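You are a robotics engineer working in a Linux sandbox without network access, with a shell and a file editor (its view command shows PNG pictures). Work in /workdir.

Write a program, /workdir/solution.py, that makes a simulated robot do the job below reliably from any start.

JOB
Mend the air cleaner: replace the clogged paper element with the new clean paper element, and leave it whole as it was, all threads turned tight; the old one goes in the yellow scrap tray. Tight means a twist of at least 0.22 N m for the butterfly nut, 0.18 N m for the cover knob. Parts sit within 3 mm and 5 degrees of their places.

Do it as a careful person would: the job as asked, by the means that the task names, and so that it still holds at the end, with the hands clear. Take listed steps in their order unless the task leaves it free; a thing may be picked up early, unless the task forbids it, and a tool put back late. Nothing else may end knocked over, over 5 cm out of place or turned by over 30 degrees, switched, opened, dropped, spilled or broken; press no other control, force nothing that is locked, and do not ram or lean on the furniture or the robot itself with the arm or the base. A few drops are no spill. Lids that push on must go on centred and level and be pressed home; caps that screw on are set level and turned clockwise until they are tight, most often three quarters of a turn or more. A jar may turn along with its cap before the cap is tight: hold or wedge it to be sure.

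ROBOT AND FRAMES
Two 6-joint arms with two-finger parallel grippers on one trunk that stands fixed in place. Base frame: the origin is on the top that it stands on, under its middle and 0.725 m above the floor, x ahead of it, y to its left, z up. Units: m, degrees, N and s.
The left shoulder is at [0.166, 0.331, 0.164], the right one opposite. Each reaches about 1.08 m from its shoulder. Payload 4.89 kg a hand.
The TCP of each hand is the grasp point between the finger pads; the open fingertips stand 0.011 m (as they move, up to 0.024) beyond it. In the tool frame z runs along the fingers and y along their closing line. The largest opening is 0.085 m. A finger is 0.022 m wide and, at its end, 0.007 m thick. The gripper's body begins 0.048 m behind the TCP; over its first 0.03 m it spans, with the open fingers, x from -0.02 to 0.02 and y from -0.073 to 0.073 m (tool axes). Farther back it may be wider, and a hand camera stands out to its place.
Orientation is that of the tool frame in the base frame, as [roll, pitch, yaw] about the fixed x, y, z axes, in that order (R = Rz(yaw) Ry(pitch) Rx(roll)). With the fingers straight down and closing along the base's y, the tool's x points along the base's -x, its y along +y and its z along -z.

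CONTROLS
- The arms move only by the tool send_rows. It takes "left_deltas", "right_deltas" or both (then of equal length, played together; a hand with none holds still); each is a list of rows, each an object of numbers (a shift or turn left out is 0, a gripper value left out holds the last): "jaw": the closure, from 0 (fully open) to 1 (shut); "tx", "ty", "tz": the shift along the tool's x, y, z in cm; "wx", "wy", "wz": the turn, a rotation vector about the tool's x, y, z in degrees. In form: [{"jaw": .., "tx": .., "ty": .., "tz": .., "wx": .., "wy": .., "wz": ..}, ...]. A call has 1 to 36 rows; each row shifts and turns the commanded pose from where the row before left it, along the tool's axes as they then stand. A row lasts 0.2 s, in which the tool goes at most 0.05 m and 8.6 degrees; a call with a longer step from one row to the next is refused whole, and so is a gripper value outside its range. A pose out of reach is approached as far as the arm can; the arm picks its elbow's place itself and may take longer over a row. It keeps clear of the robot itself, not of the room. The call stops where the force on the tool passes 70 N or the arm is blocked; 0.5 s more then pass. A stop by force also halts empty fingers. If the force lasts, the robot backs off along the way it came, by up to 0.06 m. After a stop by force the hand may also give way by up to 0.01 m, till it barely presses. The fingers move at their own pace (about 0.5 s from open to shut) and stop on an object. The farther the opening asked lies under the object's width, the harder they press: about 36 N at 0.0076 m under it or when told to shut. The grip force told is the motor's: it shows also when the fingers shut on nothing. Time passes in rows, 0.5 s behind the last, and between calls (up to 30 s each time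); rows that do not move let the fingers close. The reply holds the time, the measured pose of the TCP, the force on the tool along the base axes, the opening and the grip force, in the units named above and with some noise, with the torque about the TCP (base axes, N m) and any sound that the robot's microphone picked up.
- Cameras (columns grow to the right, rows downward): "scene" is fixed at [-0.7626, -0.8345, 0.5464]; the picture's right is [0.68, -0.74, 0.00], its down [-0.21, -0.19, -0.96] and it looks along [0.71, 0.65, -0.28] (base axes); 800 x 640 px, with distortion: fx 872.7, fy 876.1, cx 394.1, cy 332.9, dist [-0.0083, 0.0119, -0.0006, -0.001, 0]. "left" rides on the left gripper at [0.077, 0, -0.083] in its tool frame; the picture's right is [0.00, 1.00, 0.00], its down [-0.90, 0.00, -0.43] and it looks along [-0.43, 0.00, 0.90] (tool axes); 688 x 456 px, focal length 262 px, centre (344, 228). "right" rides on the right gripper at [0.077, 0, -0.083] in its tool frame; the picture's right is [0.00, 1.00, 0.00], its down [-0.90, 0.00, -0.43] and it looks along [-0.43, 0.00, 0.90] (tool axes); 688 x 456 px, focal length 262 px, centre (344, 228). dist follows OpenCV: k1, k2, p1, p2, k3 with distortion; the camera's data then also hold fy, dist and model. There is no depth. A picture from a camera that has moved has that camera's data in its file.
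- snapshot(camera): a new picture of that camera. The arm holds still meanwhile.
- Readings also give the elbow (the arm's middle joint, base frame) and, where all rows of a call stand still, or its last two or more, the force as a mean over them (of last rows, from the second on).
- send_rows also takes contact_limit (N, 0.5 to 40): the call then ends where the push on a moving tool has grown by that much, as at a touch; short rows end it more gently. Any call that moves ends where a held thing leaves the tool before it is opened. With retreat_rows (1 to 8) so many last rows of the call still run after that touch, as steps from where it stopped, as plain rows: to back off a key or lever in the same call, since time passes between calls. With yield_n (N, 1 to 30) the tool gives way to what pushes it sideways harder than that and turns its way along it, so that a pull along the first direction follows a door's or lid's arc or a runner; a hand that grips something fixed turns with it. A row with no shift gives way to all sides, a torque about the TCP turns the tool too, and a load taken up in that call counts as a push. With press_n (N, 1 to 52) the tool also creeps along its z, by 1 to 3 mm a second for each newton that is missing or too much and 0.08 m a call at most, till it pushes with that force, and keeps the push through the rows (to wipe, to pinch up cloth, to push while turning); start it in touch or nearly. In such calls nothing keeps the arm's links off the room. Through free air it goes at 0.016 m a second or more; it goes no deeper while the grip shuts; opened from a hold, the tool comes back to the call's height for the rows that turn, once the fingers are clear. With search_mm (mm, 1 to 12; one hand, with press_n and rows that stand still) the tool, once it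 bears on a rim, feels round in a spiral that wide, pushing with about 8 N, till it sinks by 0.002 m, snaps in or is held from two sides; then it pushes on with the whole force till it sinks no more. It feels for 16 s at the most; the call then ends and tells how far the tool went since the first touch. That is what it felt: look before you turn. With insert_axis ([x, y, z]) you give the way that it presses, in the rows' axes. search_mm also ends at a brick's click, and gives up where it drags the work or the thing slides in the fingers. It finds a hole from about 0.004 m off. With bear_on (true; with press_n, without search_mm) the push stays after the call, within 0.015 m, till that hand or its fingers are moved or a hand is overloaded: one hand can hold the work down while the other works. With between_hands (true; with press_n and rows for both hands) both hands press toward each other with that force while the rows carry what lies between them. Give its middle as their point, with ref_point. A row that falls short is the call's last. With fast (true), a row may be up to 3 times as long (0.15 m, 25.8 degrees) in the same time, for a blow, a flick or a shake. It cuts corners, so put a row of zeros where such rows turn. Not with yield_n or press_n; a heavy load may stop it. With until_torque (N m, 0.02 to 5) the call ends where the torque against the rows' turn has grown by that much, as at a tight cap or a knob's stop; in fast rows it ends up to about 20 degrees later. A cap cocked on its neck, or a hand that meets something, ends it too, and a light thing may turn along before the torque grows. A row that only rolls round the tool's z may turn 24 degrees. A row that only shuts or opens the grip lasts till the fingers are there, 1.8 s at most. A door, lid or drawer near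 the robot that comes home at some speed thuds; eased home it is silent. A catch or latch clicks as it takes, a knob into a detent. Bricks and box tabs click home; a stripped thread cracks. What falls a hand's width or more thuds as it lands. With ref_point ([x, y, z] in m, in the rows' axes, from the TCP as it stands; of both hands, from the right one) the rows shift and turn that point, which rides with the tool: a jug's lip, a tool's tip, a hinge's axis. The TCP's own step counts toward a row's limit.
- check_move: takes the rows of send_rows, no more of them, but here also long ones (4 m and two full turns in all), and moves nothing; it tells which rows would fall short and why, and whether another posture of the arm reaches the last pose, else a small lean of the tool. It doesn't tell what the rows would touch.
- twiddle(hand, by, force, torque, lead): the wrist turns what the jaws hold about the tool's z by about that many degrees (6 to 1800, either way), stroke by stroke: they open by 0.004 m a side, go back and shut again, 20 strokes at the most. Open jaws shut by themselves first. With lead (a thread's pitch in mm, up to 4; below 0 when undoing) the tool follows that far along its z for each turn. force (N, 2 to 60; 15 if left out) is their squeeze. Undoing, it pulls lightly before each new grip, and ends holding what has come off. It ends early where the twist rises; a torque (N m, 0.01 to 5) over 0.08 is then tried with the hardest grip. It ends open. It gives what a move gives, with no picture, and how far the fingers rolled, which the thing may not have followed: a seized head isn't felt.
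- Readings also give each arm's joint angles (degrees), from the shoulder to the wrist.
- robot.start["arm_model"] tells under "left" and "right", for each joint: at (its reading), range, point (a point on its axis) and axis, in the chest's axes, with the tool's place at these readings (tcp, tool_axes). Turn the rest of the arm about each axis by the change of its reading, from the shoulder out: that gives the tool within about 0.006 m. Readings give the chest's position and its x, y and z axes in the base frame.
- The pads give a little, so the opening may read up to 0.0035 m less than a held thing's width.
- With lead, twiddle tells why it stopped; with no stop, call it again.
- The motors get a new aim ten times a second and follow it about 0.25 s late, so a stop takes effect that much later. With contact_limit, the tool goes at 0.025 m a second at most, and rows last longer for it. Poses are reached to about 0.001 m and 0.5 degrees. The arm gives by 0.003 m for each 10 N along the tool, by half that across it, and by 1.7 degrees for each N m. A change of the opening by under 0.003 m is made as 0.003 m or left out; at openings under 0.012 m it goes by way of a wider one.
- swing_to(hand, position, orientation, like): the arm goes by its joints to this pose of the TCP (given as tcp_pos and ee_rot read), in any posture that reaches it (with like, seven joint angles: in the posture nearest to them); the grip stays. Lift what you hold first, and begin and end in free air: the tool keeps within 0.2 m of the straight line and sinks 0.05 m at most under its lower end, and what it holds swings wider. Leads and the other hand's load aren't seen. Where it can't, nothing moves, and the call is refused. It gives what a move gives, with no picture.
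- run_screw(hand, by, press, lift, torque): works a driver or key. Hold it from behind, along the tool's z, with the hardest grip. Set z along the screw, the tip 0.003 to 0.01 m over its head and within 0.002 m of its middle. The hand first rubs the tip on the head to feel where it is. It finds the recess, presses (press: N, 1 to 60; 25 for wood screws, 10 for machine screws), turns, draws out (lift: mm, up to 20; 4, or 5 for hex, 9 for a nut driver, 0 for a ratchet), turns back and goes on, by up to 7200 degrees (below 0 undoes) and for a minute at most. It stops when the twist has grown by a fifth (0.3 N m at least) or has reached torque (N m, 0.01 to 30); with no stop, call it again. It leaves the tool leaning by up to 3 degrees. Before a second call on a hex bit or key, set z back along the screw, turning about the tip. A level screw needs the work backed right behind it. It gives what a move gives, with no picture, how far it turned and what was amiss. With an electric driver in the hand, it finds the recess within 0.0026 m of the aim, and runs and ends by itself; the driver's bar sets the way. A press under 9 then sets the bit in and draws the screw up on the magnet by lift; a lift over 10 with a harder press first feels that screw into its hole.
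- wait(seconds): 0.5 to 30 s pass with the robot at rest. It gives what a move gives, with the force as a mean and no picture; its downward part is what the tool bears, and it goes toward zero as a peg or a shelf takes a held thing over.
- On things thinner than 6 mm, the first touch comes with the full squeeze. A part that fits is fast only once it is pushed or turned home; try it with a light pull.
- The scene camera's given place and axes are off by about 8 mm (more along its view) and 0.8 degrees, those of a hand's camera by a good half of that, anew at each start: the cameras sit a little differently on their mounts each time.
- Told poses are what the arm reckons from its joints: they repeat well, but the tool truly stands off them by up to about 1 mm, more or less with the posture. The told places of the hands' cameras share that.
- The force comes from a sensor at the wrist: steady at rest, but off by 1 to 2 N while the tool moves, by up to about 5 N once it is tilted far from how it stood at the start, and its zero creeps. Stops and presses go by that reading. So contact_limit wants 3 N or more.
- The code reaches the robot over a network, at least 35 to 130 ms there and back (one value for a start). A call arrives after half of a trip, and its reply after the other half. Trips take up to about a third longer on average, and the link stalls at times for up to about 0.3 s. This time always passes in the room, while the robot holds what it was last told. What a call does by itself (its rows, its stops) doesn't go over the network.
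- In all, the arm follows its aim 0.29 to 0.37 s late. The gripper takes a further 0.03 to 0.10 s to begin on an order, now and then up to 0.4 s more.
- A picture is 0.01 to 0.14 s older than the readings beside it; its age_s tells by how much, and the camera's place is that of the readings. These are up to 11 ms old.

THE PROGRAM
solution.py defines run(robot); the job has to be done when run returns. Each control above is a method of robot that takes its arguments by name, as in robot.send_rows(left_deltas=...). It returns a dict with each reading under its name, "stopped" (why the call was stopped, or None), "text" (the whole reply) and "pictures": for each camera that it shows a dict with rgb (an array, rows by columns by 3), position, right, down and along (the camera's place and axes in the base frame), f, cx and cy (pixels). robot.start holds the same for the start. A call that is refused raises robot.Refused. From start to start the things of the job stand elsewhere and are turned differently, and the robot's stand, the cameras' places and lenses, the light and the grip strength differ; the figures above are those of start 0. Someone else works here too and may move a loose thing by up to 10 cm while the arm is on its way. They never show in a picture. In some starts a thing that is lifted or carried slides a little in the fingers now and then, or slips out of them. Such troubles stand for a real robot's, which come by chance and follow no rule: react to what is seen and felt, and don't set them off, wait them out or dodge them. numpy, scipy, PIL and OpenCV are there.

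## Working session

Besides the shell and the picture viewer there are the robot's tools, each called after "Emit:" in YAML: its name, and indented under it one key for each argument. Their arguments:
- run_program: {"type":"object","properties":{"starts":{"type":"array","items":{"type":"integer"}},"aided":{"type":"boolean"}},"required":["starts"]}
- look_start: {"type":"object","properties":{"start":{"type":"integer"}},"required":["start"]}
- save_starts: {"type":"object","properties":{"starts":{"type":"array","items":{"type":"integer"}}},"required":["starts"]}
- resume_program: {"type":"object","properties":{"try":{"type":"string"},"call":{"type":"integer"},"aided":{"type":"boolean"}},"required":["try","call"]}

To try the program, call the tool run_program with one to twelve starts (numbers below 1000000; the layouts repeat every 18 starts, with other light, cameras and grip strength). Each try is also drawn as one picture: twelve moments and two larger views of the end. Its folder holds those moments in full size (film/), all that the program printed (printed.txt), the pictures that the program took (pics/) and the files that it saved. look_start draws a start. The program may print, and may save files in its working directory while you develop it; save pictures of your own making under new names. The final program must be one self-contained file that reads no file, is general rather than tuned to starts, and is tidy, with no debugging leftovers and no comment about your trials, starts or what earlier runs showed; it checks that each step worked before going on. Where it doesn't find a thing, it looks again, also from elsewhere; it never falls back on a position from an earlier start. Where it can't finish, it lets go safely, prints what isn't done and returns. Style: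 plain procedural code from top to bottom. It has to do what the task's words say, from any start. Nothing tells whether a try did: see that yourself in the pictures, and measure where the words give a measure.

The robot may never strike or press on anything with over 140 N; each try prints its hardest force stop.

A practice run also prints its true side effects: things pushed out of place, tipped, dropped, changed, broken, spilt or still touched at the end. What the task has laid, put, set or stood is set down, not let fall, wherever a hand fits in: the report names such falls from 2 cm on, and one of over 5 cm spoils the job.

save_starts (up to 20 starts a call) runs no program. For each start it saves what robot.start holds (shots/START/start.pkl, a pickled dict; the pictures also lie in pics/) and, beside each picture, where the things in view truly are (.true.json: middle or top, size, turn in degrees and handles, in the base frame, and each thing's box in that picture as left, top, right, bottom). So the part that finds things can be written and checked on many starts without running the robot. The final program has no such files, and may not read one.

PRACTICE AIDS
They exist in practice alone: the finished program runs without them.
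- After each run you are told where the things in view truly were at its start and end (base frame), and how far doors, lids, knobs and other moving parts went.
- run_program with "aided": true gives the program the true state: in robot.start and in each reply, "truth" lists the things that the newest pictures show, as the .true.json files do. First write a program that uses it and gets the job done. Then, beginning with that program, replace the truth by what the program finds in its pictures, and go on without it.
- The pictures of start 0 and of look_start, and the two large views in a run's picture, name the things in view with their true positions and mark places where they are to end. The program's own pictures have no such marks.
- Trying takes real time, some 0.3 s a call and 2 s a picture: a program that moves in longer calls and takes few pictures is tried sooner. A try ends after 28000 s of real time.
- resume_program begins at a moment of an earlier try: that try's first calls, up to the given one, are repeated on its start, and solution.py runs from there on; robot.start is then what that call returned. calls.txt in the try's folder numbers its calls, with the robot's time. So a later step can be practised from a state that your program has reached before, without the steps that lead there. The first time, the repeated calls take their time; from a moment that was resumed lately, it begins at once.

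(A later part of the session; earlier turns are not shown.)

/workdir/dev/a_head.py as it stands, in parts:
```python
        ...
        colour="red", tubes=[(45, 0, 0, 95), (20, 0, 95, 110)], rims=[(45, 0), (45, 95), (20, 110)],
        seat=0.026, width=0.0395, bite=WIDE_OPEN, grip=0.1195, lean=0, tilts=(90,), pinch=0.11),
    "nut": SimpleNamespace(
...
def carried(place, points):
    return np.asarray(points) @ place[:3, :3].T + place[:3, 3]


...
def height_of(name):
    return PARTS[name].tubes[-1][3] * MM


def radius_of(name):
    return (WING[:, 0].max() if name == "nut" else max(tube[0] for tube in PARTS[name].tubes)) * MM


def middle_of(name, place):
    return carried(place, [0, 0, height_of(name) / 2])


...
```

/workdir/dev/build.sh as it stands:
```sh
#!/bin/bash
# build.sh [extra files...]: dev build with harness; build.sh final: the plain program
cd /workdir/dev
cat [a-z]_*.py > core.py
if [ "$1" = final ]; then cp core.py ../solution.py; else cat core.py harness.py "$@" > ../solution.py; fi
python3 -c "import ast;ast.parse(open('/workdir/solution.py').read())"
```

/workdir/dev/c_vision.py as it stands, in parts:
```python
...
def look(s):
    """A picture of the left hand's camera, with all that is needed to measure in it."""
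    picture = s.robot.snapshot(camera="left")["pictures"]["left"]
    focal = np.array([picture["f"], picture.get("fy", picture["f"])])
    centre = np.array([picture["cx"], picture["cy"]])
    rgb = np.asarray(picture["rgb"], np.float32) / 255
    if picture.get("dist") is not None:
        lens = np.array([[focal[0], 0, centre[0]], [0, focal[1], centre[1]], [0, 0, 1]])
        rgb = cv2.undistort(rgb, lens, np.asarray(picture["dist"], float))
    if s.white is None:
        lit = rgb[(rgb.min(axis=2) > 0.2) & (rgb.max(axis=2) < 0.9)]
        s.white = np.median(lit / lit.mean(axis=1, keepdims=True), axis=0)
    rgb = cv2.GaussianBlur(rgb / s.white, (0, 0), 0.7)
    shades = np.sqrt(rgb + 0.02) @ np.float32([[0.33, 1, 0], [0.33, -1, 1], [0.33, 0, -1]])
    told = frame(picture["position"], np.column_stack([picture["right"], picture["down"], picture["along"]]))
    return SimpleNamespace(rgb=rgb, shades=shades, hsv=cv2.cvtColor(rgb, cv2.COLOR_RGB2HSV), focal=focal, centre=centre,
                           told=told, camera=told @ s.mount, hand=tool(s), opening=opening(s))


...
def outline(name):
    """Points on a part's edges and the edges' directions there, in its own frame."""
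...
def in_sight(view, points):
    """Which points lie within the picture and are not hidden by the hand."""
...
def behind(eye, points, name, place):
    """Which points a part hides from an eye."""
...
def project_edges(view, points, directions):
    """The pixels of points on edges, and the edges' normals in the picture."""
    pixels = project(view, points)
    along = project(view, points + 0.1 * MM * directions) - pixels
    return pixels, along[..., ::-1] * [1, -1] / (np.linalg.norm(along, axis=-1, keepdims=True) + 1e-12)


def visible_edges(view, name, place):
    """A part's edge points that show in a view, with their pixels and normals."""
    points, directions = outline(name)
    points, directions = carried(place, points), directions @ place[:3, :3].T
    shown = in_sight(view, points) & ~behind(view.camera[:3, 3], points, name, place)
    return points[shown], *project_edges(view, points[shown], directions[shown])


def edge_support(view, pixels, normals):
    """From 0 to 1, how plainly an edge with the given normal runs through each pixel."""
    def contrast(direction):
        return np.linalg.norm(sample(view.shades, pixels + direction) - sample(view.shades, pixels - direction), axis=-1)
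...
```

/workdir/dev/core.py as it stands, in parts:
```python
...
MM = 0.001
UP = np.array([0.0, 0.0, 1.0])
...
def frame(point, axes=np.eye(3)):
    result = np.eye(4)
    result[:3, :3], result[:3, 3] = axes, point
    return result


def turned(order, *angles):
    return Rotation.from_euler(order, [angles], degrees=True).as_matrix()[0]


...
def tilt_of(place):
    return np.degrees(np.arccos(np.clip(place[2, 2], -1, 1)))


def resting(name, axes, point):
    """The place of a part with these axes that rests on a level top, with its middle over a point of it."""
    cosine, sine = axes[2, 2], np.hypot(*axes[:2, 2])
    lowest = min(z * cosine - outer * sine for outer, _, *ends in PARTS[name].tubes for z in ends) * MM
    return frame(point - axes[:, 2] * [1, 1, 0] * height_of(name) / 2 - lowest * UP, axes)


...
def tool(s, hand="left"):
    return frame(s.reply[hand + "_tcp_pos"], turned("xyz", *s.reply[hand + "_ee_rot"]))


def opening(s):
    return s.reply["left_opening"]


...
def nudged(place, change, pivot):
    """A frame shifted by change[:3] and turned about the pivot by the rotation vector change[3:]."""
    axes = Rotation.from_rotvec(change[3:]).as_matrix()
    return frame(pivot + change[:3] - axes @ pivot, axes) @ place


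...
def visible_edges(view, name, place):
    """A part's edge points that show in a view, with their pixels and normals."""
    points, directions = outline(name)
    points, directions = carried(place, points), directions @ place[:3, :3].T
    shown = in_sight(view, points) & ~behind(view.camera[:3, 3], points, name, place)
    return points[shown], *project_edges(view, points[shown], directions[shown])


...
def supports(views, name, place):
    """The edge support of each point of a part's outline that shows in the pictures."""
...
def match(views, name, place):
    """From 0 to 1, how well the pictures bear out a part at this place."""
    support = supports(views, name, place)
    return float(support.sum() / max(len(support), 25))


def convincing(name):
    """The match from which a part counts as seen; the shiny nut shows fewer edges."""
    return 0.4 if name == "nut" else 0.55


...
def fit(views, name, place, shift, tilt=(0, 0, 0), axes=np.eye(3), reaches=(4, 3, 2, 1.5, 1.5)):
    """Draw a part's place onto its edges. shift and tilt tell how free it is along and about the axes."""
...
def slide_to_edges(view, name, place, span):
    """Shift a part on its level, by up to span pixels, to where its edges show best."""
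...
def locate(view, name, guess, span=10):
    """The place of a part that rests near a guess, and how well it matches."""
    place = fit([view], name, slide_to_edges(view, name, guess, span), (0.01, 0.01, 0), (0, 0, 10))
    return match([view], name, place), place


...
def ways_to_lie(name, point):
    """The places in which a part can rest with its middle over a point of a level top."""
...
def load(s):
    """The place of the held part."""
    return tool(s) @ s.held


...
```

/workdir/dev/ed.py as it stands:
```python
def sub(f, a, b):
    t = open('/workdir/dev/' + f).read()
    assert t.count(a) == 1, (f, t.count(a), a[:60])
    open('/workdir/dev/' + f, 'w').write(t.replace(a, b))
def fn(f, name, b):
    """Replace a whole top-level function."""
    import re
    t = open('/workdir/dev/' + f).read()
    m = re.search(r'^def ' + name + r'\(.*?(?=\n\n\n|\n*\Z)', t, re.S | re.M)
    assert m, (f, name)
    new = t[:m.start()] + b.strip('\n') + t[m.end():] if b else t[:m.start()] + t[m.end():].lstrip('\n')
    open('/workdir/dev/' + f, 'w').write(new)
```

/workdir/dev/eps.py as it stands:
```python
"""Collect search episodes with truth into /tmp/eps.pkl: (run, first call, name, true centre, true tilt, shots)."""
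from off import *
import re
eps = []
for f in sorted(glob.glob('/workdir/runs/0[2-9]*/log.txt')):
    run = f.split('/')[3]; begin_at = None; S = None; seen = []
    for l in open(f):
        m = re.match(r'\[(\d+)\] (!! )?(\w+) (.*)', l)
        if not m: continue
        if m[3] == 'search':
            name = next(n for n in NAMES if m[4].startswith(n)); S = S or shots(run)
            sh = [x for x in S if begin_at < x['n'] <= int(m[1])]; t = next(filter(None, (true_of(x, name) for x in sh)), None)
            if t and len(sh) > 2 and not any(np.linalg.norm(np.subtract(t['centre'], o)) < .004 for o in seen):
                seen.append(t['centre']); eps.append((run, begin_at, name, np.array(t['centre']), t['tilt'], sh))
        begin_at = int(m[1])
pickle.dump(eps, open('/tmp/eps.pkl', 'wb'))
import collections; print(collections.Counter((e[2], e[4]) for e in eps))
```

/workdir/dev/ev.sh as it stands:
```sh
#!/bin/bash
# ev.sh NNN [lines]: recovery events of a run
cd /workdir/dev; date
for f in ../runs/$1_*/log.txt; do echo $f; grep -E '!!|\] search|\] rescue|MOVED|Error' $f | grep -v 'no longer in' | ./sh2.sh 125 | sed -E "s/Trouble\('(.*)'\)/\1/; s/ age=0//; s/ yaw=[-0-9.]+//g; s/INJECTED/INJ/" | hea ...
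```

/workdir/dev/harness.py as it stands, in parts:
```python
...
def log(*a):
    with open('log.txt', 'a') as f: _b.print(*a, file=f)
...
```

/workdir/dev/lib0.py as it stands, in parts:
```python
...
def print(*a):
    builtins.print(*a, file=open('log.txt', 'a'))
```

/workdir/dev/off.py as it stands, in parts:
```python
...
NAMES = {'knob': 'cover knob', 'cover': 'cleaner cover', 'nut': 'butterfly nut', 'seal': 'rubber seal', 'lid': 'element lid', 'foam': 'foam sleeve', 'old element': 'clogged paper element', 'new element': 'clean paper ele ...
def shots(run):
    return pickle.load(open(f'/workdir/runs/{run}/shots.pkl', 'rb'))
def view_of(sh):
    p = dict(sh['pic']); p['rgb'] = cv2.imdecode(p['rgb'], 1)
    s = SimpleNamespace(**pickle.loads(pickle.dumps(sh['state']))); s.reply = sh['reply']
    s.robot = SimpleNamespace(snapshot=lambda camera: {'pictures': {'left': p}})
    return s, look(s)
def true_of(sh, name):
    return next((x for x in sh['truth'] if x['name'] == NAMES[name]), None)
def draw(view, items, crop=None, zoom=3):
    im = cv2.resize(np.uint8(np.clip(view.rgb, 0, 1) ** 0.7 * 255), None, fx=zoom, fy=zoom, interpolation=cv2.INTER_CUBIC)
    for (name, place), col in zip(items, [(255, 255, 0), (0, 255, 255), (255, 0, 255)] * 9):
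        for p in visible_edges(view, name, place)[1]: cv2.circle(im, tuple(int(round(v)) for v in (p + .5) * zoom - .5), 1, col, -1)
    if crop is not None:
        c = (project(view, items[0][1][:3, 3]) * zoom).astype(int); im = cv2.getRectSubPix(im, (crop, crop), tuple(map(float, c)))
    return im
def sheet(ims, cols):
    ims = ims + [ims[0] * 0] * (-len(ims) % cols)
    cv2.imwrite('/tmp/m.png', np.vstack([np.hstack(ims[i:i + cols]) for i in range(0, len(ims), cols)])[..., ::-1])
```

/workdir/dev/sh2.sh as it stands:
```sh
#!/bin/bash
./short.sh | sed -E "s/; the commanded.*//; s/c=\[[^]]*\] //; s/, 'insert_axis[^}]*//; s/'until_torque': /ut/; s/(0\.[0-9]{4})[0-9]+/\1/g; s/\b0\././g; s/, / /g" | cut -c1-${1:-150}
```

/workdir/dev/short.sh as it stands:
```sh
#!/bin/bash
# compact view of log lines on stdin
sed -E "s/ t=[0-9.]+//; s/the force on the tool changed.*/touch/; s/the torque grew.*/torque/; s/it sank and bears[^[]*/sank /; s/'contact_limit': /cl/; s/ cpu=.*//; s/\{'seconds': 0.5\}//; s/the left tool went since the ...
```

Emit:
run_program:
  starts: [16,9,2,13]
  aided: true

```text
start 16: the program ran to its end; ended at 6774 s after 2915 calls; force stops 0; side effects: none; picture: runs/029_start16/film.png
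truly, at the start (base frame, m): clean paper element middle [0.128, 0.15, 0.026], turned -6.0 degrees; cleaner cover middle [0.02, 0.12, 0.081], turned -90.0 degrees; cover knob middle [0.02, 0.12, 0.146], turned -90.0 degrees; air scrap top [0.17, -0.27, 0.004], turned -90.0 degrees
truly, at the end (base frame, m): clean paper element middle [0.128, 0.15, 0.026], turned -6.0 degrees; foam sleeve middle [0.02, 0.12, 0.053], turned -90.0 degrees; element lid middle [0.02, 0.12, 0.085], turned -89.0 degrees; rubber seal middle [0.02, 0.12, 0.096], turned -89.0 degrees; cleaner cover middle [0.359, -0.22, 0.055], turned 3.0 degrees; butterfly nut middle [0.156, -0.072, 0.007], turned 113.0 degrees; cover knob middle [0.162, 0.236, 0.01], turned 79.0 degrees; clogged paper element middle [0.02, 0.12, 0.052], turned -90.0 degrees; air scrap top [0.17, -0.27, 0.004], turned -90.0 degrees; yellow scrap tray middle [0.17, -0.27, 0.015], turned -90.0 degrees; air cleaner leaflet middle [0.355, 0.143, 0.133], turned -95.0 degrees
Trouble: the knob is no longer in the fingers
Trouble: the knob is no longer in the fingers
Trouble: the knob is not where it should be
Trouble: the cover is no longer in the fingers
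Trouble: the nut is no longer in the fingers
Trouble: the nut is not where it should be
Trouble: the nut is not where it should be
Trouble: the nut could not be stood up
Trouble: the nut could not be stood up
Trouble: the nut could not be stood up
Trouble: the nut could not be stood up
Trouble: the nut could not be stood up
Trouble: the nut is not where it should be
Trouble: the nut could not be stood up
Trouble: the nut is not where it should be
Trouble: the nut is not where it should be
Stopped: gave up on the nut.
Not done: take off the nut, take off the seal, take off the lid, take off the foam, throw out the old element, put on the new element, put on the foam, put on the lid, put on the seal, put on the nut, put on the cover, put on the knob, throw out the old element

start 9: the program ran to its end; ended at 506 s after 327 calls; force stops 0; side effects: none; picture: runs/029_start9/film.png
truly, at the start (base frame, m): clean paper element middle [0.122, -0.025, 0.026], turned -77.0 degrees; cleaner cover middle [0.07, 0.12, 0.081], turned -90.0 degrees; cover knob middle [0.07, 0.12, 0.146], turned -90.0 degrees; air scrap top [0.22, -0.27, 0.004], turned -90.0 degrees; air cleaner leaflet middle [0.418, 0.177, 0.133], turned -91.0 degrees
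truly, at the end (base frame, m): clean paper element middle [0.122, -0.025, 0.026], turned -77.0 degrees; foam sleeve middle [0.07, 0.12, 0.053], turned -90.0 degrees; element lid middle [0.07, 0.12, 0.085], turned -90.0 degrees; rubber seal middle [0.07, 0.12, 0.095], turned -90.0 degrees; cleaner cover middle [0.242, 0.025, 0.058], turned 116.0 degrees; butterfly nut middle [0.07, 0.12, 0.108], turned -90.0 degrees; cover knob middle [0.179, 0.16, 0.01], turned 89.0 degrees; clogged paper element middle [0.07, 0.12, 0.052], turned -90.0 degrees; air scrap top [0.22, -0.27, 0.004], turned -90.0 degrees; air cleaner leaflet middle [0.418, 0.177, 0.133], turned -91.0 degrees; yellow scrap tray middle [0.22, -0.27, 0.015], turned -90.0 degrees
Trouble: the knob is no longer in the fingers
Trouble: the cover is no longer in the fingers
Trouble: the cover is nowhere to be seen
Trouble: the cover is nowhere to be seen
Stopped: gave up on the cover.
Not done: take off the cover, take off the nut, take off the seal, take off the lid, take off the foam, throw out the old element, put on the new element, put on the foam, put on the lid, put on the seal, put on the nut, put on the cover, put on the knob, throw out the old element

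start 2: the program ran to its end; ended at 1105 s after 692 calls; force stops 0; side effects: none; picture: runs/029_start2/film.png
truly, at the start (base frame, m): clean paper element middle [0.118, -0.015, 0.026], turned 137.0 degrees; cleaner cover middle [0.07, 0.12, 0.081], turned -90.0 degrees; cover knob middle [0.07, 0.12, 0.146], turned -90.0 degrees; air scrap top [0.22, -0.27, 0.004], turned -90.0 degrees; air cleaner leaflet middle [0.426, 0.208, 0.133], turned -88.0 degrees
truly, at the end (base frame, m): clean paper element middle [0.118, -0.015, 0.026], turned 137.0 degrees; foam sleeve middle [0.07, 0.12, 0.053], turned -90.0 degrees; element lid middle [0.164, 0.071, 0.017], turned -60.0 degrees; cleaner cover middle [0.381, -0.14, 0.055], turned -71.0 degrees; cover knob middle [0.18, 0.16, 0.01], turned -116.0 degrees; clogged paper element middle [0.07, 0.12, 0.052], turned -90.0 degrees; air scrap top [0.22, -0.27, 0.004], turned -90.0 degrees; yellow scrap tray middle [0.22, -0.27, 0.015], turned -90.0 degrees; air cleaner leaflet middle [0.426, 0.208, 0.133], turned -88.0 degrees
Trouble: the knob is no longer in the fingers
Trouble: the nut is no longer in the fingers
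Trouble: the seal is no longer in the fingers
Trouble: the lid is no longer in the fingers
Trouble: the lid is nowhere to be seen
Trouble: the lid is not where it should be
Trouble: the lid is not where it should be
Trouble: the lid is nowhere to be seen
Stopped: gave up on the lid.
Not done: take off the lid, take off the foam, throw out the old element, put on the new element, put on the foam, put on the lid, put on the seal, put on the nut, put on the cover, put on the knob, throw out the old element

start 13: the program ran to its end; ended at 1545 s after 1633 calls; force stops 0; side effects: none; picture: runs/029_start13/film.png
truly, at the start (base frame, m): clean paper element middle [0.122, 0.213, 0.026], turned 164.0 degrees; cleaner cover middle [0.02, 0.17, 0.081], turned -90.0 degrees; cover knob middle [0.02, 0.17, 0.146], turned -90.0 degrees; air scrap top [0.17, -0.22, 0.004], turned -90.0 degrees
truly, at the end (base frame, m): clean paper element middle [0.122, 0.215, 0.026], turned 164.0 degrees; foam sleeve middle [0.02, 0.17, 0.053], turned -90.0 degrees; element lid middle [0.02, 0.17, 0.085], turned -89.0 degrees; rubber seal middle [0.069, 0.131, 0.01], turned -24.0 degrees; cleaner cover middle [0.361, -0.14, 0.055], turned -72.0 degrees; butterfly nut middle [0.18, 0.14, 0.009], turned 24.0 degrees; cover knob middle [0.113, 0.011, 0.01], turned -38.0 degrees; clogged paper element middle [0.02, 0.17, 0.052], turned -90.0 degrees; air scrap top [0.17, -0.22, 0.004], turned -90.0 degrees; air cleaner leaflet middle [0.399, 0.225, 0.133], turned -103.0 degrees
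Trouble: the knob is no longer in the fingers
Trouble: the knob is not where it should be
Trouble: the nut is no longer in the fingers
Trouble: the seal is no longer in the fingers
Trouble: the seal is not where it should be
Trouble: the seal is not where it should be
Trouble: the seal is no longer in the fingers
Trouble: the seal is not where it should be
Trouble: the seal is not where it should be
Trouble: the seal is not where it should be
Trouble: the fingers met something on their way to the seal
Trouble: the seal is not where it should be
Trouble: the fingers met something on their way to the seal
Trouble: the seal is nowhere to be seen
Trouble: the seal is not where it should be
Stopped: gave up on the seal.
Not done: take off the seal, take off the lid, take off the foam, throw out the old element, put on the new element, put on the foam, put on the lid, put on the seal, put on the nut, put on the cover, put on the knob, throw out the old element
```

```bash
cd /workdir/dev; ./ev.sh 029 34 | cut -c1-150
```

```text
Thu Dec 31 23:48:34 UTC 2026
../runs/029_start13/log.txt
[131] !! INJ slip of knob at [.0953 .118 .1209]
[151] search knob -> .3116 tilt=177.0 err=[-. -.3 .5] true tilt=180
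[169] !! find knob: the knob is not where it should be
[188] search knob -> .3723 tilt=87.2 err=[-1.2 .2 .2] true tilt=90
[225] search knob -> .4448 tilt=1.0 err=[-.4 .2 -1.1] true tilt=0
[225] rescue knob -> tilt=1.0 err=[-.4 .2 -1.1] true tilt=0
[373] !! INJ slip of nut at [.1805 .1404 .0549]
[373] MOVED cover knob [.121 .099 .01] yaw -38.0 (call 371) -> [.118 .013 .01] yaw -40.0 tilt 0
[393] search nut -> .3622 tilt=132.8 err=[-.1 .1 -.7] true tilt=132
[409] MOVED cover knob [.118 .013 .01] yaw -40.0 (call 408) -> [.113 .011 .01] yaw -38.0 tilt 0
[430] search nut -> .3197 tilt=.5 err=[-.5 .5 -.9] true tilt=0
[430] rescue nut -> tilt=.5 err=[-.5 .5 -.9] true tilt=0
[460] !! INJ slip of seal at [.1027 .1055 .1567]
[489] search seal -> .3084 tilt=96.6 err=[ -.5 122.2 1.2] true tilt=0
[504] !! find seal: the seal is not where it should be
[532] search seal -> .3285 tilt=80.8 err=[-201.9 155.2 -1.7] true tilt=0 age=7
[537] !! find seal: the seal is not where it should be
[565] search seal -> .3423 tilt=93.6 err=[-104.4 138. 1.1] true tilt=0
[642] search seal -> .2997 tilt=68.3 err=[ -6.7 -18.9 -.4] true tilt=0 age=16
[647] !! find seal: the seal is not where it should be
[702] search seal -> .4042 tilt=4.7 err=[ .7 .1 -1.7] true tilt=0
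[706] !! find seal: the seal is not where it should be
[743] search seal -> .323 tilt=87.0 err=[14.5 82.8 1.8] true tilt=0
[748] !! find seal: the seal is not where it should be
[916] search seal -> .3805 tilt=3.2 err=[ .4 .4 -1.6] true tilt=0
[922] !! take_off seal: the fingers met something on their way to the seal
[941] search seal -> .3276 tilt=2.2 err=[-.1 .3 -.9] true tilt=0
[945] !! find seal: the seal is not where it should be
[982] search seal -> .3301 tilt=97.8 err=[-.4 91.5 1.7] true tilt=0
[1009] !! rescue seal: the fingers met something on their way to the seal
[1496] !! search seal: Lost('the seal is nowhere to be seen')
[1627] search seal -> .3359 tilt=95.1 err=[14.8 84.1 1.6] true tilt=0
[1632] !! find seal: the seal is not where it should be
../runs/029_start16/log.txt
[131] !! INJ slip of knob at [.0599 .0995 .2022]
[298] search knob -> .3181 tilt=76.7 err=[ -8.1 -110.2 -1. ] true tilt=121
[305] MOVED air cleaner leaflet [.336 .141 .133] yaw -100.0 (call 304) -> [.354 .143 .133] yaw -95.0 tilt 0
[328] search knob -> .4177 tilt=179.0 err=[-.9 -.3 -.3] true tilt=180
[346] !! find knob: the knob is not where it should be
[365] search knob -> .4066 tilt=87.9 err=[-.4 .4 .6] true tilt=90
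[402] search knob -> .5076 tilt=1.1 err=[-.4 .4 -.9] true tilt=0
[402] rescue knob -> tilt=1.1 err=[-.4 .4 -.9] true tilt=0
[432] !! INJ slip of cover at [.1299 -.0171 .2922]
[432] MOVED cover knob [.14 .061 .01] yaw 88.0 (call 430) -> [.162 .236 .01] yaw 79.0 tilt 180
[451] search cover -> .4743 tilt=.1 err=[-1. -.2 . ] true tilt=0
[581] !! INJ slip of nut at [.1281 -.0344 .1997]
[619] search nut -> .3677 tilt=134.1 err=[-.2 .2 -4.9] true tilt=132
[638] !! find nut: the nut is not where it should be
[657] search nut -> .359 tilt=133.0 err=[-.5 -.1 -.1] true tilt=132
[703] search nut -> .3693 tilt=132.7 err=[ .2 -.1 -.3] true tilt=132
[703] rescue nut -> tilt=132.7 err=[ .2 -.1 -.3] true tilt=132
[740] search nut -> .3744 tilt=133.0 err=[-.4 .3 -.3] true tilt=132
[740] rescue nut -> tilt=133.0 err=[-.4 .3 -.3] true tilt=132
[777] search nut -> .3538 tilt=133.4 err=[-.5 -.2 -.2] true tilt=132
[777] rescue nut -> tilt=133.4 err=[-.5 -.2 -.2] true tilt=132
[814] search nut -> .3597 tilt=133.1 err=[ . .2 -.4] true tilt=132
[814] rescue nut -> tilt=133.1 err=[ . .2 -.4] true tilt=132
[832] !! find nut: the nut is not where it should be
[851] search nut -> .3564 tilt=133.1 err=[-.4 .4 -.7] true tilt=132
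[888] search nut -> .371 tilt=133.3 err=[-.6 -.3 -.4] true tilt=132
[888] rescue nut -> tilt=133.3 err=[-.6 -.3 -.4] true tilt=132
[925] search nut -> .3673 tilt=133.0 err=[-.7 -.4 -.3] true tilt=132
[925] rescue nut -> tilt=133.0 err=[-.7 -.4 -.3] true tilt=132
[962] search nut -> .3724 tilt=133.1 err=[-.2 -.3 -.1] true tilt=132
[962] rescue nut -> tilt=133.1 err=[-.2 -.3 -.1] true tilt=132
[999] search nut -> .3654 tilt=133.0 err=[-.8 -.5 -.1] true tilt=132
[999] rescue nut -> tilt=133.0 err=[-.8 -.5 -.1] true tilt=132
[1036] search nut -> .3598 tilt=132.9 err=[-.1 -.5 -.4] true tilt=132
../runs/029_start2/log.txt
[131] !! INJ slip of knob at [.175 .1579 .1136]
[151] search knob -> .4936 tilt=.8 err=[-.6 .4 -.2] true tilt=0
[299] !! INJ slip of nut at [.1803 .08 .055]
[319] search nut -> .3497 tilt=.5 err=[-1.1 .8 -.2] true tilt=0
[350] !! INJ slip of seal at [.1244 .1723 .1982]
[370] search seal -> .5939 tilt=3.1 err=[-.8 -.1 .4] true tilt=0
[398] !! INJ slip of lid at [.1794 .0325 .1599]
[398] MOVED butterfly nut [.18 .081 .009] yaw -25.0 (call 396) -> [.183 .081 .009] yaw -73.0 tilt 0
[463] !! search lid: Lost('the lid is nowhere to be seen')
[536] search lid -> .2645 tilt=176.6 err=[ 1.5 .2 -8.7] true tilt=20
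[541] !! find lid: the lid is not where it should be
[614] search lid -> .2616 tilt=10.4 err=[ 1.4 1.1 -5.5] true tilt=20
[618] !! find lid: the lid is not where it should be
[691] !! search lid: Lost('the lid is nowhere to be seen')
../runs/029_start9/log.txt
[131] !! INJ slip of knob at [.1785 .1592 .1143]
[151] search knob -> .5104 tilt=1.3 err=[-. .6 -.7] true tilt=0
[181] !! INJ slip of cover at [.2976 -.1006 .2507]
[254] !! search cover: Lost('the cover is nowhere to be seen')
[326] !! search cover: Lost('the cover is nowhere to be seen')
```

```bash
cd /workdir/dev; cat t8.py; cat seg.sh sh2.sh
```

```text
"""t8.py [TRY lo hi name]...: crops and spot results around the true place."""
from off import *
A = sys.argv[1:]; rows = []
for run, lo, hi, name in zip(A[::4], A[1::4], A[2::4], A[3::4]):
    S = [sh for sh in shots(run) if int(lo) <= sh['n'] <= int(hi)]; P = np.array(next(filter(None, (true_of(sh, name) for sh in S[::-1])))['centre']); ims = []; out = f'{run} {P}:'
    for sh in S:
        s, v = view_of(sh)
        if not in_sight(v, P[None])[0]: continue
        f = [g for g in spot(s, v, name) if np.linalg.norm(middle_of(name, g[1]) - P) < .02]; sc, pl = best_of(f)
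        out += f" {sh['n']}:{sc:.2f}" + ('' if pl is None else f"/{tilt_of(pl):.0f}{'' if can_be(s, name, pl) else 'X'}")
        if len(ims) < 6: ims.append(cv2.resize(cv2.getRectSubPix(np.uint8(np.clip(v.rgb, 0, 1) ** .7 * 255), (90, 90), tuple(project(v, P))), None, fx=2, fy=2, interpolation=cv2.INTER_CUBIC))
        if len(ims) == 6: break
    print(out); rows += ims + [ims[0] * 0] * (6 - len(ims))
sheet(rows, 6)
#!/bin/bash
# seg.sh TRY FROM TO: log lines of these calls
awk -v a=$2 -v b=$3 '{n=$1; gsub(/[^0-9]/,"",n); if (n+0>=a && n+0<=b) print}' /workdir/runs/$1/log.txt | /workdir/dev/sh2.sh 400 | sed -E 's/ Tz=[-0-9.]+//; s/ send / /; s/ age=0//' | cut -c1-${4:-135}
#!/bin/bash
./short.sh | sed -E "s/; the commanded.*//; s/c=\[[^]]*\] //; s/, 'insert_axis[^}]*//; s/'until_torque': /ut/; s/(0\.[0-9]{4})[0-9]+/\1/g; s/\b0\././g; s/, / /g" | cut -c1-${1:-150}
```

```bash
cd /workdir/dev; sed -i "s/{'' if can_be(s, name, pl) else 'X'}//" t8.py; python3 t8.py 029_start9 182 254 cover 029_start2 399 463 lid 029_start13 461 565 seal; ./seg.sh 029_start16 704 724 150; python3 - <<'EOF'
import sys; sys.path.insert(0,'/workdir/dev')
from off import *
print([true_of(sh,'cover') for sh in shots('029_start9') if true_of(sh,'cover')][-1])
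EOF
```

```text
029_start9 [0.242 0.025 0.058]: 182:0.00 185:0.52/0 188:0.36/90 191:0.40/90 194:0.31/90 197:0.00
029_start2 [0.164 0.071 0.017]: 399:0.34/180 403:0.65/180 406:0.66/180 409:0.55/180 412:0.39/0 415:0.45/180
029_start13 [0.069 0.131 0.01 ]: 461:0.77/0 465:0.77/0 468:0.00 471:0.70/0 474:0.72/0 477:0.73/0
 .704 jaw .0160 p=[.1509 -.0738 .1006] y=-154.0 F=[.4 .8 -1.9] o=.0157 g=.1 
 .706 p=[.153 -.0717 .0855] y=31.5 F=[-.3 .3 -3.1] o=.0157 g=.0 
 .707 jaw .0518 p=[.153 -.0716 .0854] y=31.5 F=[-.2 .4 -3.0] o=.0517 g=.0 
[708] find nut -> tilt=132.7 yaw=120 err=[-.8 -.5 -.3] true tilt=132 yaw=121.0
 .709 p=[.1525 -.0721 .0854] y=30.7 F=[.3 .5 -2.2] o=.0517 g=.1 
 .710 {cl6} p=[.1525 -.0719 .0251] y=30.7 F=[-.7 .3 -2.2] o=.0517 g=.1 
 .711 jaw .0000 p=[.1525 -.0719 .0251] y=30.7 F=[-.6 .4 -2.1] o=.038 g=31.8 
 .712 {cl20} p=[.1525 -.0718 .0532] y=30.7 F=[-.5 .5 -3.1] o=.038 g=31.8 
[713] check_hold nut -> .5699 tilt=132.7 yaw=120 err=[-.8 -.4 -.2] true tilt=132 yaw=121.0 held=[-8.7 -.1 11.9]
 .715 p=[.1296 -.0877 .0494] y=34.5 F=[1.5 -.3 -4.8] o=.038 g=31.5 
[716] check_hold nut -> .4491 tilt=72.8 yaw=124 err=[-.9 -. -1. ] true tilt=72 yaw=124.0 held=[-8.7 -.1 11.9]
 .717 p=[.1297 -.0876 .0493] y=34.5 F=[1.4 -.3 -4.9] o=.038 g=31.8 
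 .718 {cl5} p=[.1306 -.0868 .0201] y=34.5 F=[1.1 .3 -4.3] o=.038 g=31.7 
 .719 jaw .0630 p=[.1307 -.0868 .0201] y=35.0 F=[1.2 .5 -4.6] o=.0635 g=.0 
 .720 p=[.1301 -.0871 .0802] y=35.0 F=[1.4 -.4 -5.0] o=.0635 g=.1 
[721] find nut -> tilt=.0 yaw=125 err=[-5.4 -3.4 1.5] true tilt=132 yaw=127.0
 .722 p=[.1296 -.0871 .2607] y=35.0 F=[1.0 -.3 -5.3] o=.0635 g=.3 
 .724 p=[.1446 -.0746 .1783] y=115.5 F=[-.6 .2 -1.6] o=.0635 g=.2 
{'name': 'cleaner cover', 'centre': [0.242, 0.025, 0.058], 'size': [0.09, 0.09, 0.11], 'yaw': 116.0, 'tilt': 149, 'foot_top_z': [-0.017, 0.132]}
```

View /tmp/m.png

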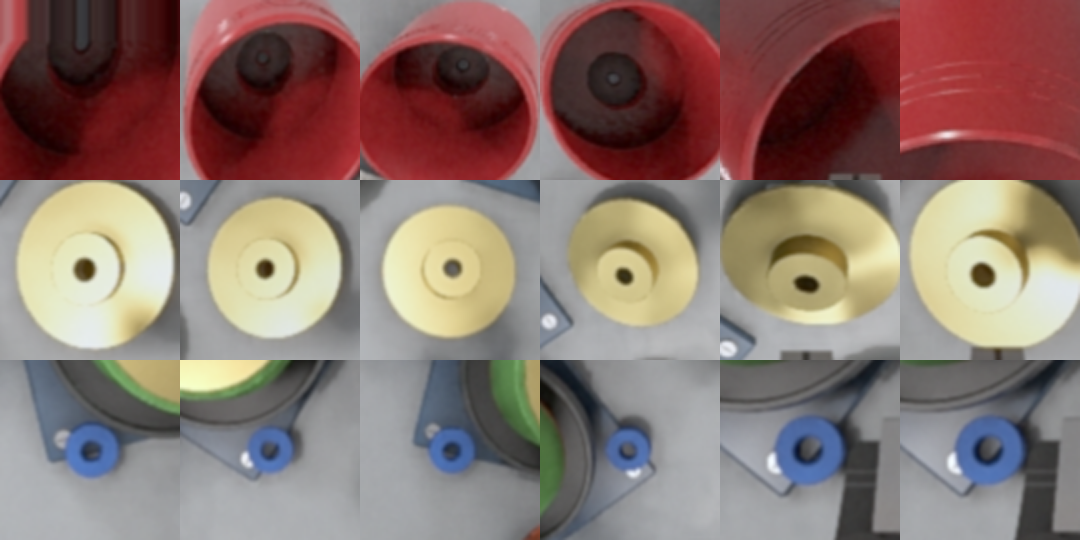

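```bash
cd /workdir/dev
./seg.sh 029_start13 703 706 150; ./seg.sh 029_start13 917 923 170; ./seg.sh 029_start13 942 945 150;  ./seg.sh 029_start16 299 308 150; cat > /tmp/a.py <<'EOF'
import sys; sys.path.insert(0,'/workdir/dev')
from off import *
ims=[]
for sh in shots('029_start13'):
    if sh['n'] in (706, 945, 920, 504, 537, 748):
        s, v = view_of(sh); p = s.places['seal']; sc, pl = locate(v, 'seal', p, 14)
        print(sh['n'], round(sc,2), round(match([v], 'seal', p),2), (pl-p)[:3,3], len(visible_edges(v,'seal',p)[0]), s.pose)
        ims.append(draw(v, [('seal', p), ('seal', pl)], 330))
sheet(ims, 3)
EOF
python3 /tmp/a.py
```

```text
 .703 jaw .0520 p=[.075 .1175 .0935] y=163.4 F=[.9 -.2 1.0] o=.0519 g=.1 
 .705 p=[.0696 .1306 .0886] y=164.6 F=[1.1 -.1 1.3] o=.0519 g=.1 
[706] !! find seal: Trouble('the seal is not where it should be')
 .917 jaw .0520 p=[.0726 .1186 .094] y=163.0 F=[1.0 -.2 .6] o=.0519 g=.0 
 .919 p=[.0699 .1311 .0891] y=-15.3 F=[1.3 -.4 1.2] o=.0515 g=.1 
[920] find seal -> tilt=.0 yaw=0 err=[-.3 1.1 -1.6] true tilt=0 yaw=-24.0
 .921 p=[.069 .1322 .0894] y=-15.3 F=[1.2 -.3 .7] o=.0515 g=.1 
 .922 {cl6} p=[.0687 .1315 .0537] y=-15.3 F=[1.3 -.8 2.2] o=.0515 g=.1 STOP touch
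[922] !! take_off seal: Trouble('the fingers met something on their way to the seal')
 .923 p=[.0682 .1323 .2592] y=-15.3 F=[1.4 -.1 .1] o=.0519 g=.0 
 .942 jaw .0520 p=[.0753 .1304 .0879] y=164.8 F=[1.1 .3 1.0] o=.0515 g=.0 
 .944 p=[.0692 .1314 .0905] y=164.3 F=[1.1 -.1 1.1] o=.0515 g=.1 
[945] !! find seal: Trouble('the seal is not where it should be')
 .299 jaw .0320 p=[.2056 -.0484 .1406] y=-145.5 F=[.1 .7 -1.6] o=.032 g=.1 
 .301 p=[.2123 -.0384 .0874] y=-146.9 F=[.7 .9 -1.1] o=.032 g=.0 
 .302 jaw .0441 p=[.2123 -.0384 .0875] y=-146.9 F=[.5 .6 -.8] o=.0439 g=.1 
[303] find knob -> tilt=76.7 yaw=80 err=[ -5. -96.5 -1. ] true tilt=124 yaw=-101.0
 .304 p=[.2163 -.0251 .0875] y=-146.9 F=[-.3 .1 -1.7] o=.0439 g=.1 
[305] MOVED air cleaner leaflet [.336 .141 .133] yaw -100.0 (call 304) -> [.354 .143 .133] yaw -95.0 tilt 0
 .305 {cl6} p=[.2162 -.0247 .0279] y=-146.9 F=[-.3 .6 .4] o=.0439 g=.1 
 .306 jaw .0000 p=[.2162 -.0247 .0277] y=-146.9 F=[.5 .4 -1.0] o=.0 g=26.0 
 .307 {cl20} p=[.216 -.0247 .0559] y=-146.9 F=[.9 .2 -2.5] o=.0 g=25.3 
[308] !! check_hold None: Trouble('the knob is no longer in the fingers')
504 0.4 0.11 [ 0.0067 -0.0054 -0.    ] 82 [  0.0753   0.2484   0.0859 144.8298  45.    ]
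537 0.15 0.11 [0.0078 0.005  0.    ] 85 [ -0.1359   0.2862   0.0841 180.2652 -15.    ]
706 0.33 0.34 [-0.0004  0.0002  0.    ] 92 [  0.07     0.131    0.0893 164.5815   0.    ]
748 0.38 0.1 [-0.0064 -0.0055  0.    ] 82 [  0.0884   0.2138   0.0884 180.2654  25.    ]
920 0.7 0.57 [-0.001   0.0008  0.    ] 92 [  0.0697   0.1313   0.0894 -15.4434   0.    ]
945 0.33 0.31 [0.0004 0.0002 0.    ] 91 [  0.069    0.1312   0.0901 164.4163   0.    ]
```

View /tmp/m.png

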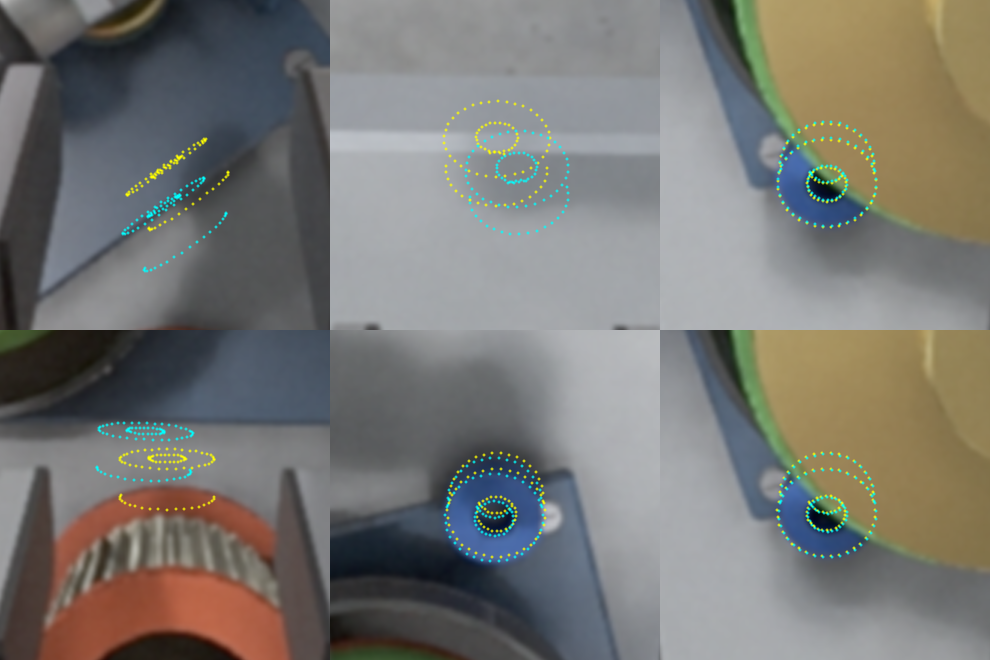

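```bash
cd /workdir/dev; python3 - <<'EOF'
from ed import *
sub('c_vision.py', '''told=told, camera=told @ s.mount, hand=tool(s), opening=opening(s))''',
    '''told=told, camera=told @ s.mount, hand=tool(s), opening=opening(s), places=s.places)''')
fn('c_vision.py', 'visible_edges', '''
def visible_edges(view, name, place):
    """A part's edge points that show in a view, with their pixels and normals."""
    points, directions = outline(name)
    points, directions, eye = carried(place, points), directions @ place[:3, :3].T, view.camera[:3, 3]
    shown = in_sight(view, points) & ~behind(eye, points, name, place)
    for other, there in view.places.items():
        if other != name and height_of(other) > 0.04 and 0.035 < np.linalg.norm(there[:2, 3] - place[:2, 3]) < 0.09:
            shown &= ~behind(eye, points, other, there)
    return points[shown], *project_edges(view, points[shown], directions[shown])
''')
sub('a_head.py', 'lean=0, tilts=(90,), pinch=0.11)', 'lean=0, tilts=(90, 149, 180), pinch=0.11)')
EOF
./build.sh; python3 eps.py; cat > t10.py <<'EOF'
"""Collect settle jobs (near views of a guess) into /tmp/jobs.pkl."""
from off import *
import itertools, re
jobs = []
for f in sorted(glob.glob('/workdir/runs/0[2-9]*/log.txt')):
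    run = f.split('/')[3]; begin_at = None; S = None; seen = []
    for l in open(f):
        m = re.match(r'\[(\d+)\] (!! )?(\w+) (.*)', l)
        if not m: continue
        if m[3] == 'search':
            name = next(n for n in NAMES if m[4].startswith(n)); S = S or shots(run)
            sh = [x for x in S if begin_at < x['n'] <= int(m[1])]; t = next(filter(None, (true_of(x, name) for x in sh)), None)
            if t and len(sh) > 2:
                for key, g in itertools.groupby(sh, key=lambda x: tuple(x['state']['places'][name].ravel())):
                    g = list(g)[:3]; guess = g[0]['state']['places'][name]; mid = middle_of(name, guess)
                    ok = np.linalg.norm(mid - t['centre']) < max(.012, .6 * radius_of(name))
                    near = np.linalg.norm(np.subtract(g[0]['pic']['position'], mid)) < 0.26
                    if near and len(g) > 1 and not any(n == name and k == ok and np.linalg.norm(mid - o) < .015 for n, k, o in seen):
                        seen.append((name, ok, mid)); jobs.append((run, name, np.array(t['centre']), t['tilt'], g, ok))
        if m[3] != 'MOVED': begin_at = int(m[1])
pickle.dump(jobs, open('/tmp/jobs.pkl', 'wb'))
import collections; print(collections.Counter((j[1], bool(j[5])) for j in jobs))
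EOF
python3 t10.py
```

```text
Counter({('knob', 0): 13, ('lid', 0): 9, ('nut', 132): 8, ('seal', 0): 5, ('nut', 0): 5, ('knob', 180): 4, ('cover', 0): 4, ('foam', 0): 3, ('old element', 0): 3, ('knob', 90): 3, ('nut', 90): 2, ('seal', 90): 2, ('cover', 90): 2, ('knob', 35): 1, ('seal', 16): 1, ('cover', 86): 1, ('knob', 121): 1, ('lid', 20): 1, ('cover', 149): 1})
Counter({('nut', False): 64, ('knob', False): 32, ('seal', False): 21, ('knob', True): 20, ('nut', True): 11, ('cover', True): 11, ('seal', True): 10, ('lid', True): 9, ('lid', False): 8, ('old element', True): 3, ('foam', False): 2, ('foam', True): 2, ('cover', False): 2, ('old element', False): 1})
```

```bash
cd /workdir/dev; python3 - <<'EOF'
from ed import *
fn('d_survey.py', 'settle', '''
def settle(views, name, guess):
    """How a part lies or leans that several views show near a guess, with how much better it matches there than beside."""
    def merit(place):
        return (supports(views, name, place) - 0.65 * convincing(name)).sum()

    level, reaches = guess[2, 3] - resting(name, guess[:3, :3], np.zeros(3))[2, 3], (6, 4, 3, 2, 2, 1.5, 1.5)
    places = ways_to_lie(name, np.r_[middle_of(name, guess)[:2], level])
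    for place in places:
        place[:3, 3] = np.median([slide_to_edges(view, name, place, 12)[:3, 3] for view in views], axis=0)
    places.sort(key=lambda place: -sum(locate(view, name, place, 3)[0] for view in views))
    places = sorted([fit(views, name, place, (5 * MM, 5 * MM, 2 * MM), (3, 3, 10), reaches=reaches) for place in places[:10]], key=merit)
    propped = [nudged(place, np.r_[6 * MM * UP, 0.3 * turned("Z", angle)[:, 0]], middle_of(name, place))
               for place in (places[-1], frame([*middle_of(name, places[-1])[:2], level])) for angle in range(0, 360, 60)]
    place = max(places + [fit(views, name, place, (0.01,) * 3, (15,) * 3, reaches=(9, 7) + reaches) for place in propped], key=merit)
    beside = sorted(match(views, name, frame(turned("Z", angle)[:, 0] * 7 * MM) @ place) for angle in range(0, 360, 15))
    return match(views, name, place) - np.mean(beside[-6:]), place
''')
EOF
./build.sh; cat > t12.py <<'EOF'
"""settle on the jobs of t10.py; results to /tmp/res.pkl"""
from off import *
from multiprocessing import Pool
jobs = pickle.load(open('/tmp/jobs.pkl', 'rb'))
def go(i):
    run, name, P, tilt, g, ok = jobs[i]; V = [view_of(x)[1] for x in g]; t = time.process_time()
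    return settle(V, name, g[0]['state']['places'][name]) + (time.process_time() - t,)
if __name__ == '__main__':
    cv2.setNumThreads(1); R = Pool(2).map(go, range(len(jobs)), 1); pickle.dump(R, open('/tmp/res.pkl', 'wb')); print('cpu', np.mean([r[2] for r in R]))
    for name in NAMES:
        Q = sorted([(r[0], bool(np.linalg.norm(middle_of(name, r[1]) - j[2]) < max(.012, .6 * radius_of(name))), j[3], tilt_of(r[1]), np.linalg.norm(middle_of(name, r[1]) - j[2])) for r, j in zip(R, jobs) if j[1] == name], reverse=True)
        print(name, 'TRUE', ' '.join(f"{q[0]*100:.0f}" + (f"(t{q[2]}/{q[3]:.0f},e{q[4]*1000:.0f})" if q[2] or q[3] > 6 else '') for q in Q if q[1]), '\n    FALSE', ' '.join(f"{q[0]*100:.0f}" for q in Q if not q[1])[:60])
EOF
OMP_NUM_THREADS=1 timeout 570 python3 t12.py
```

```text
cpu 3.4941093697040815
knob TRUE 51 51 51 49 48(t0/8,e1) 48 46(t0/10,e1) 46(t35/40,e1) 45(t0/11,e1) 44(t180/177,e1) 44(t0/19,e1) 44(t0/14,e1) 43 42(t90/89,e1) 40 37(t180/178,e1) 35(t90/86,e1) 34(t90/88,e1) 34 34(t121/58,e3) 
    FALSE 23 23 21 20 20 20 20 18 17 16 16 15 13 12 12 10 10 9 8 8 7 7
cover TRUE 59 56 54 48 39(t86/85,e1) 38(t90/89,e0) 34(t90/90,e1) 22(t149/147,e8) 21(t149/139,e8) 7(t86/149,e18) 7(t149/92,e23) 
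    FALSE 9 6
nut TRUE 40 39(t132/133,e3) 37(t132/133,e3) 37(t132/133,e4) 37(t132/131,e6) 35 35 33 32 32(t132/133,e2) 28(t90/90,e3) 
    FALSE 24 22 22 19 19 18 18 17 17 16 15 14 14 14 13 13 13 12 12 11 
seal TRUE 56 55 54 54 45(t0/21,e1) 41(t16/14,e1) 38 31(t90/90,e2) 31(t90/91,e1) 16(t0/76,e11) 15(t16/89,e12) 
    FALSE 26 24 23 23 17 16 15 13 12 12 12 12 12 11 11 9 6 5 -0 -11
lid TRUE 63 63 60 60 59 58 58 57 55(t20/20,e0) 
    FALSE 12 6 5 5 5 2 1 0
foam TRUE 41 30 
    FALSE 10 1
old element TRUE 60 57 54 
    FALSE 19
new element TRUE  
    FALSE 
```

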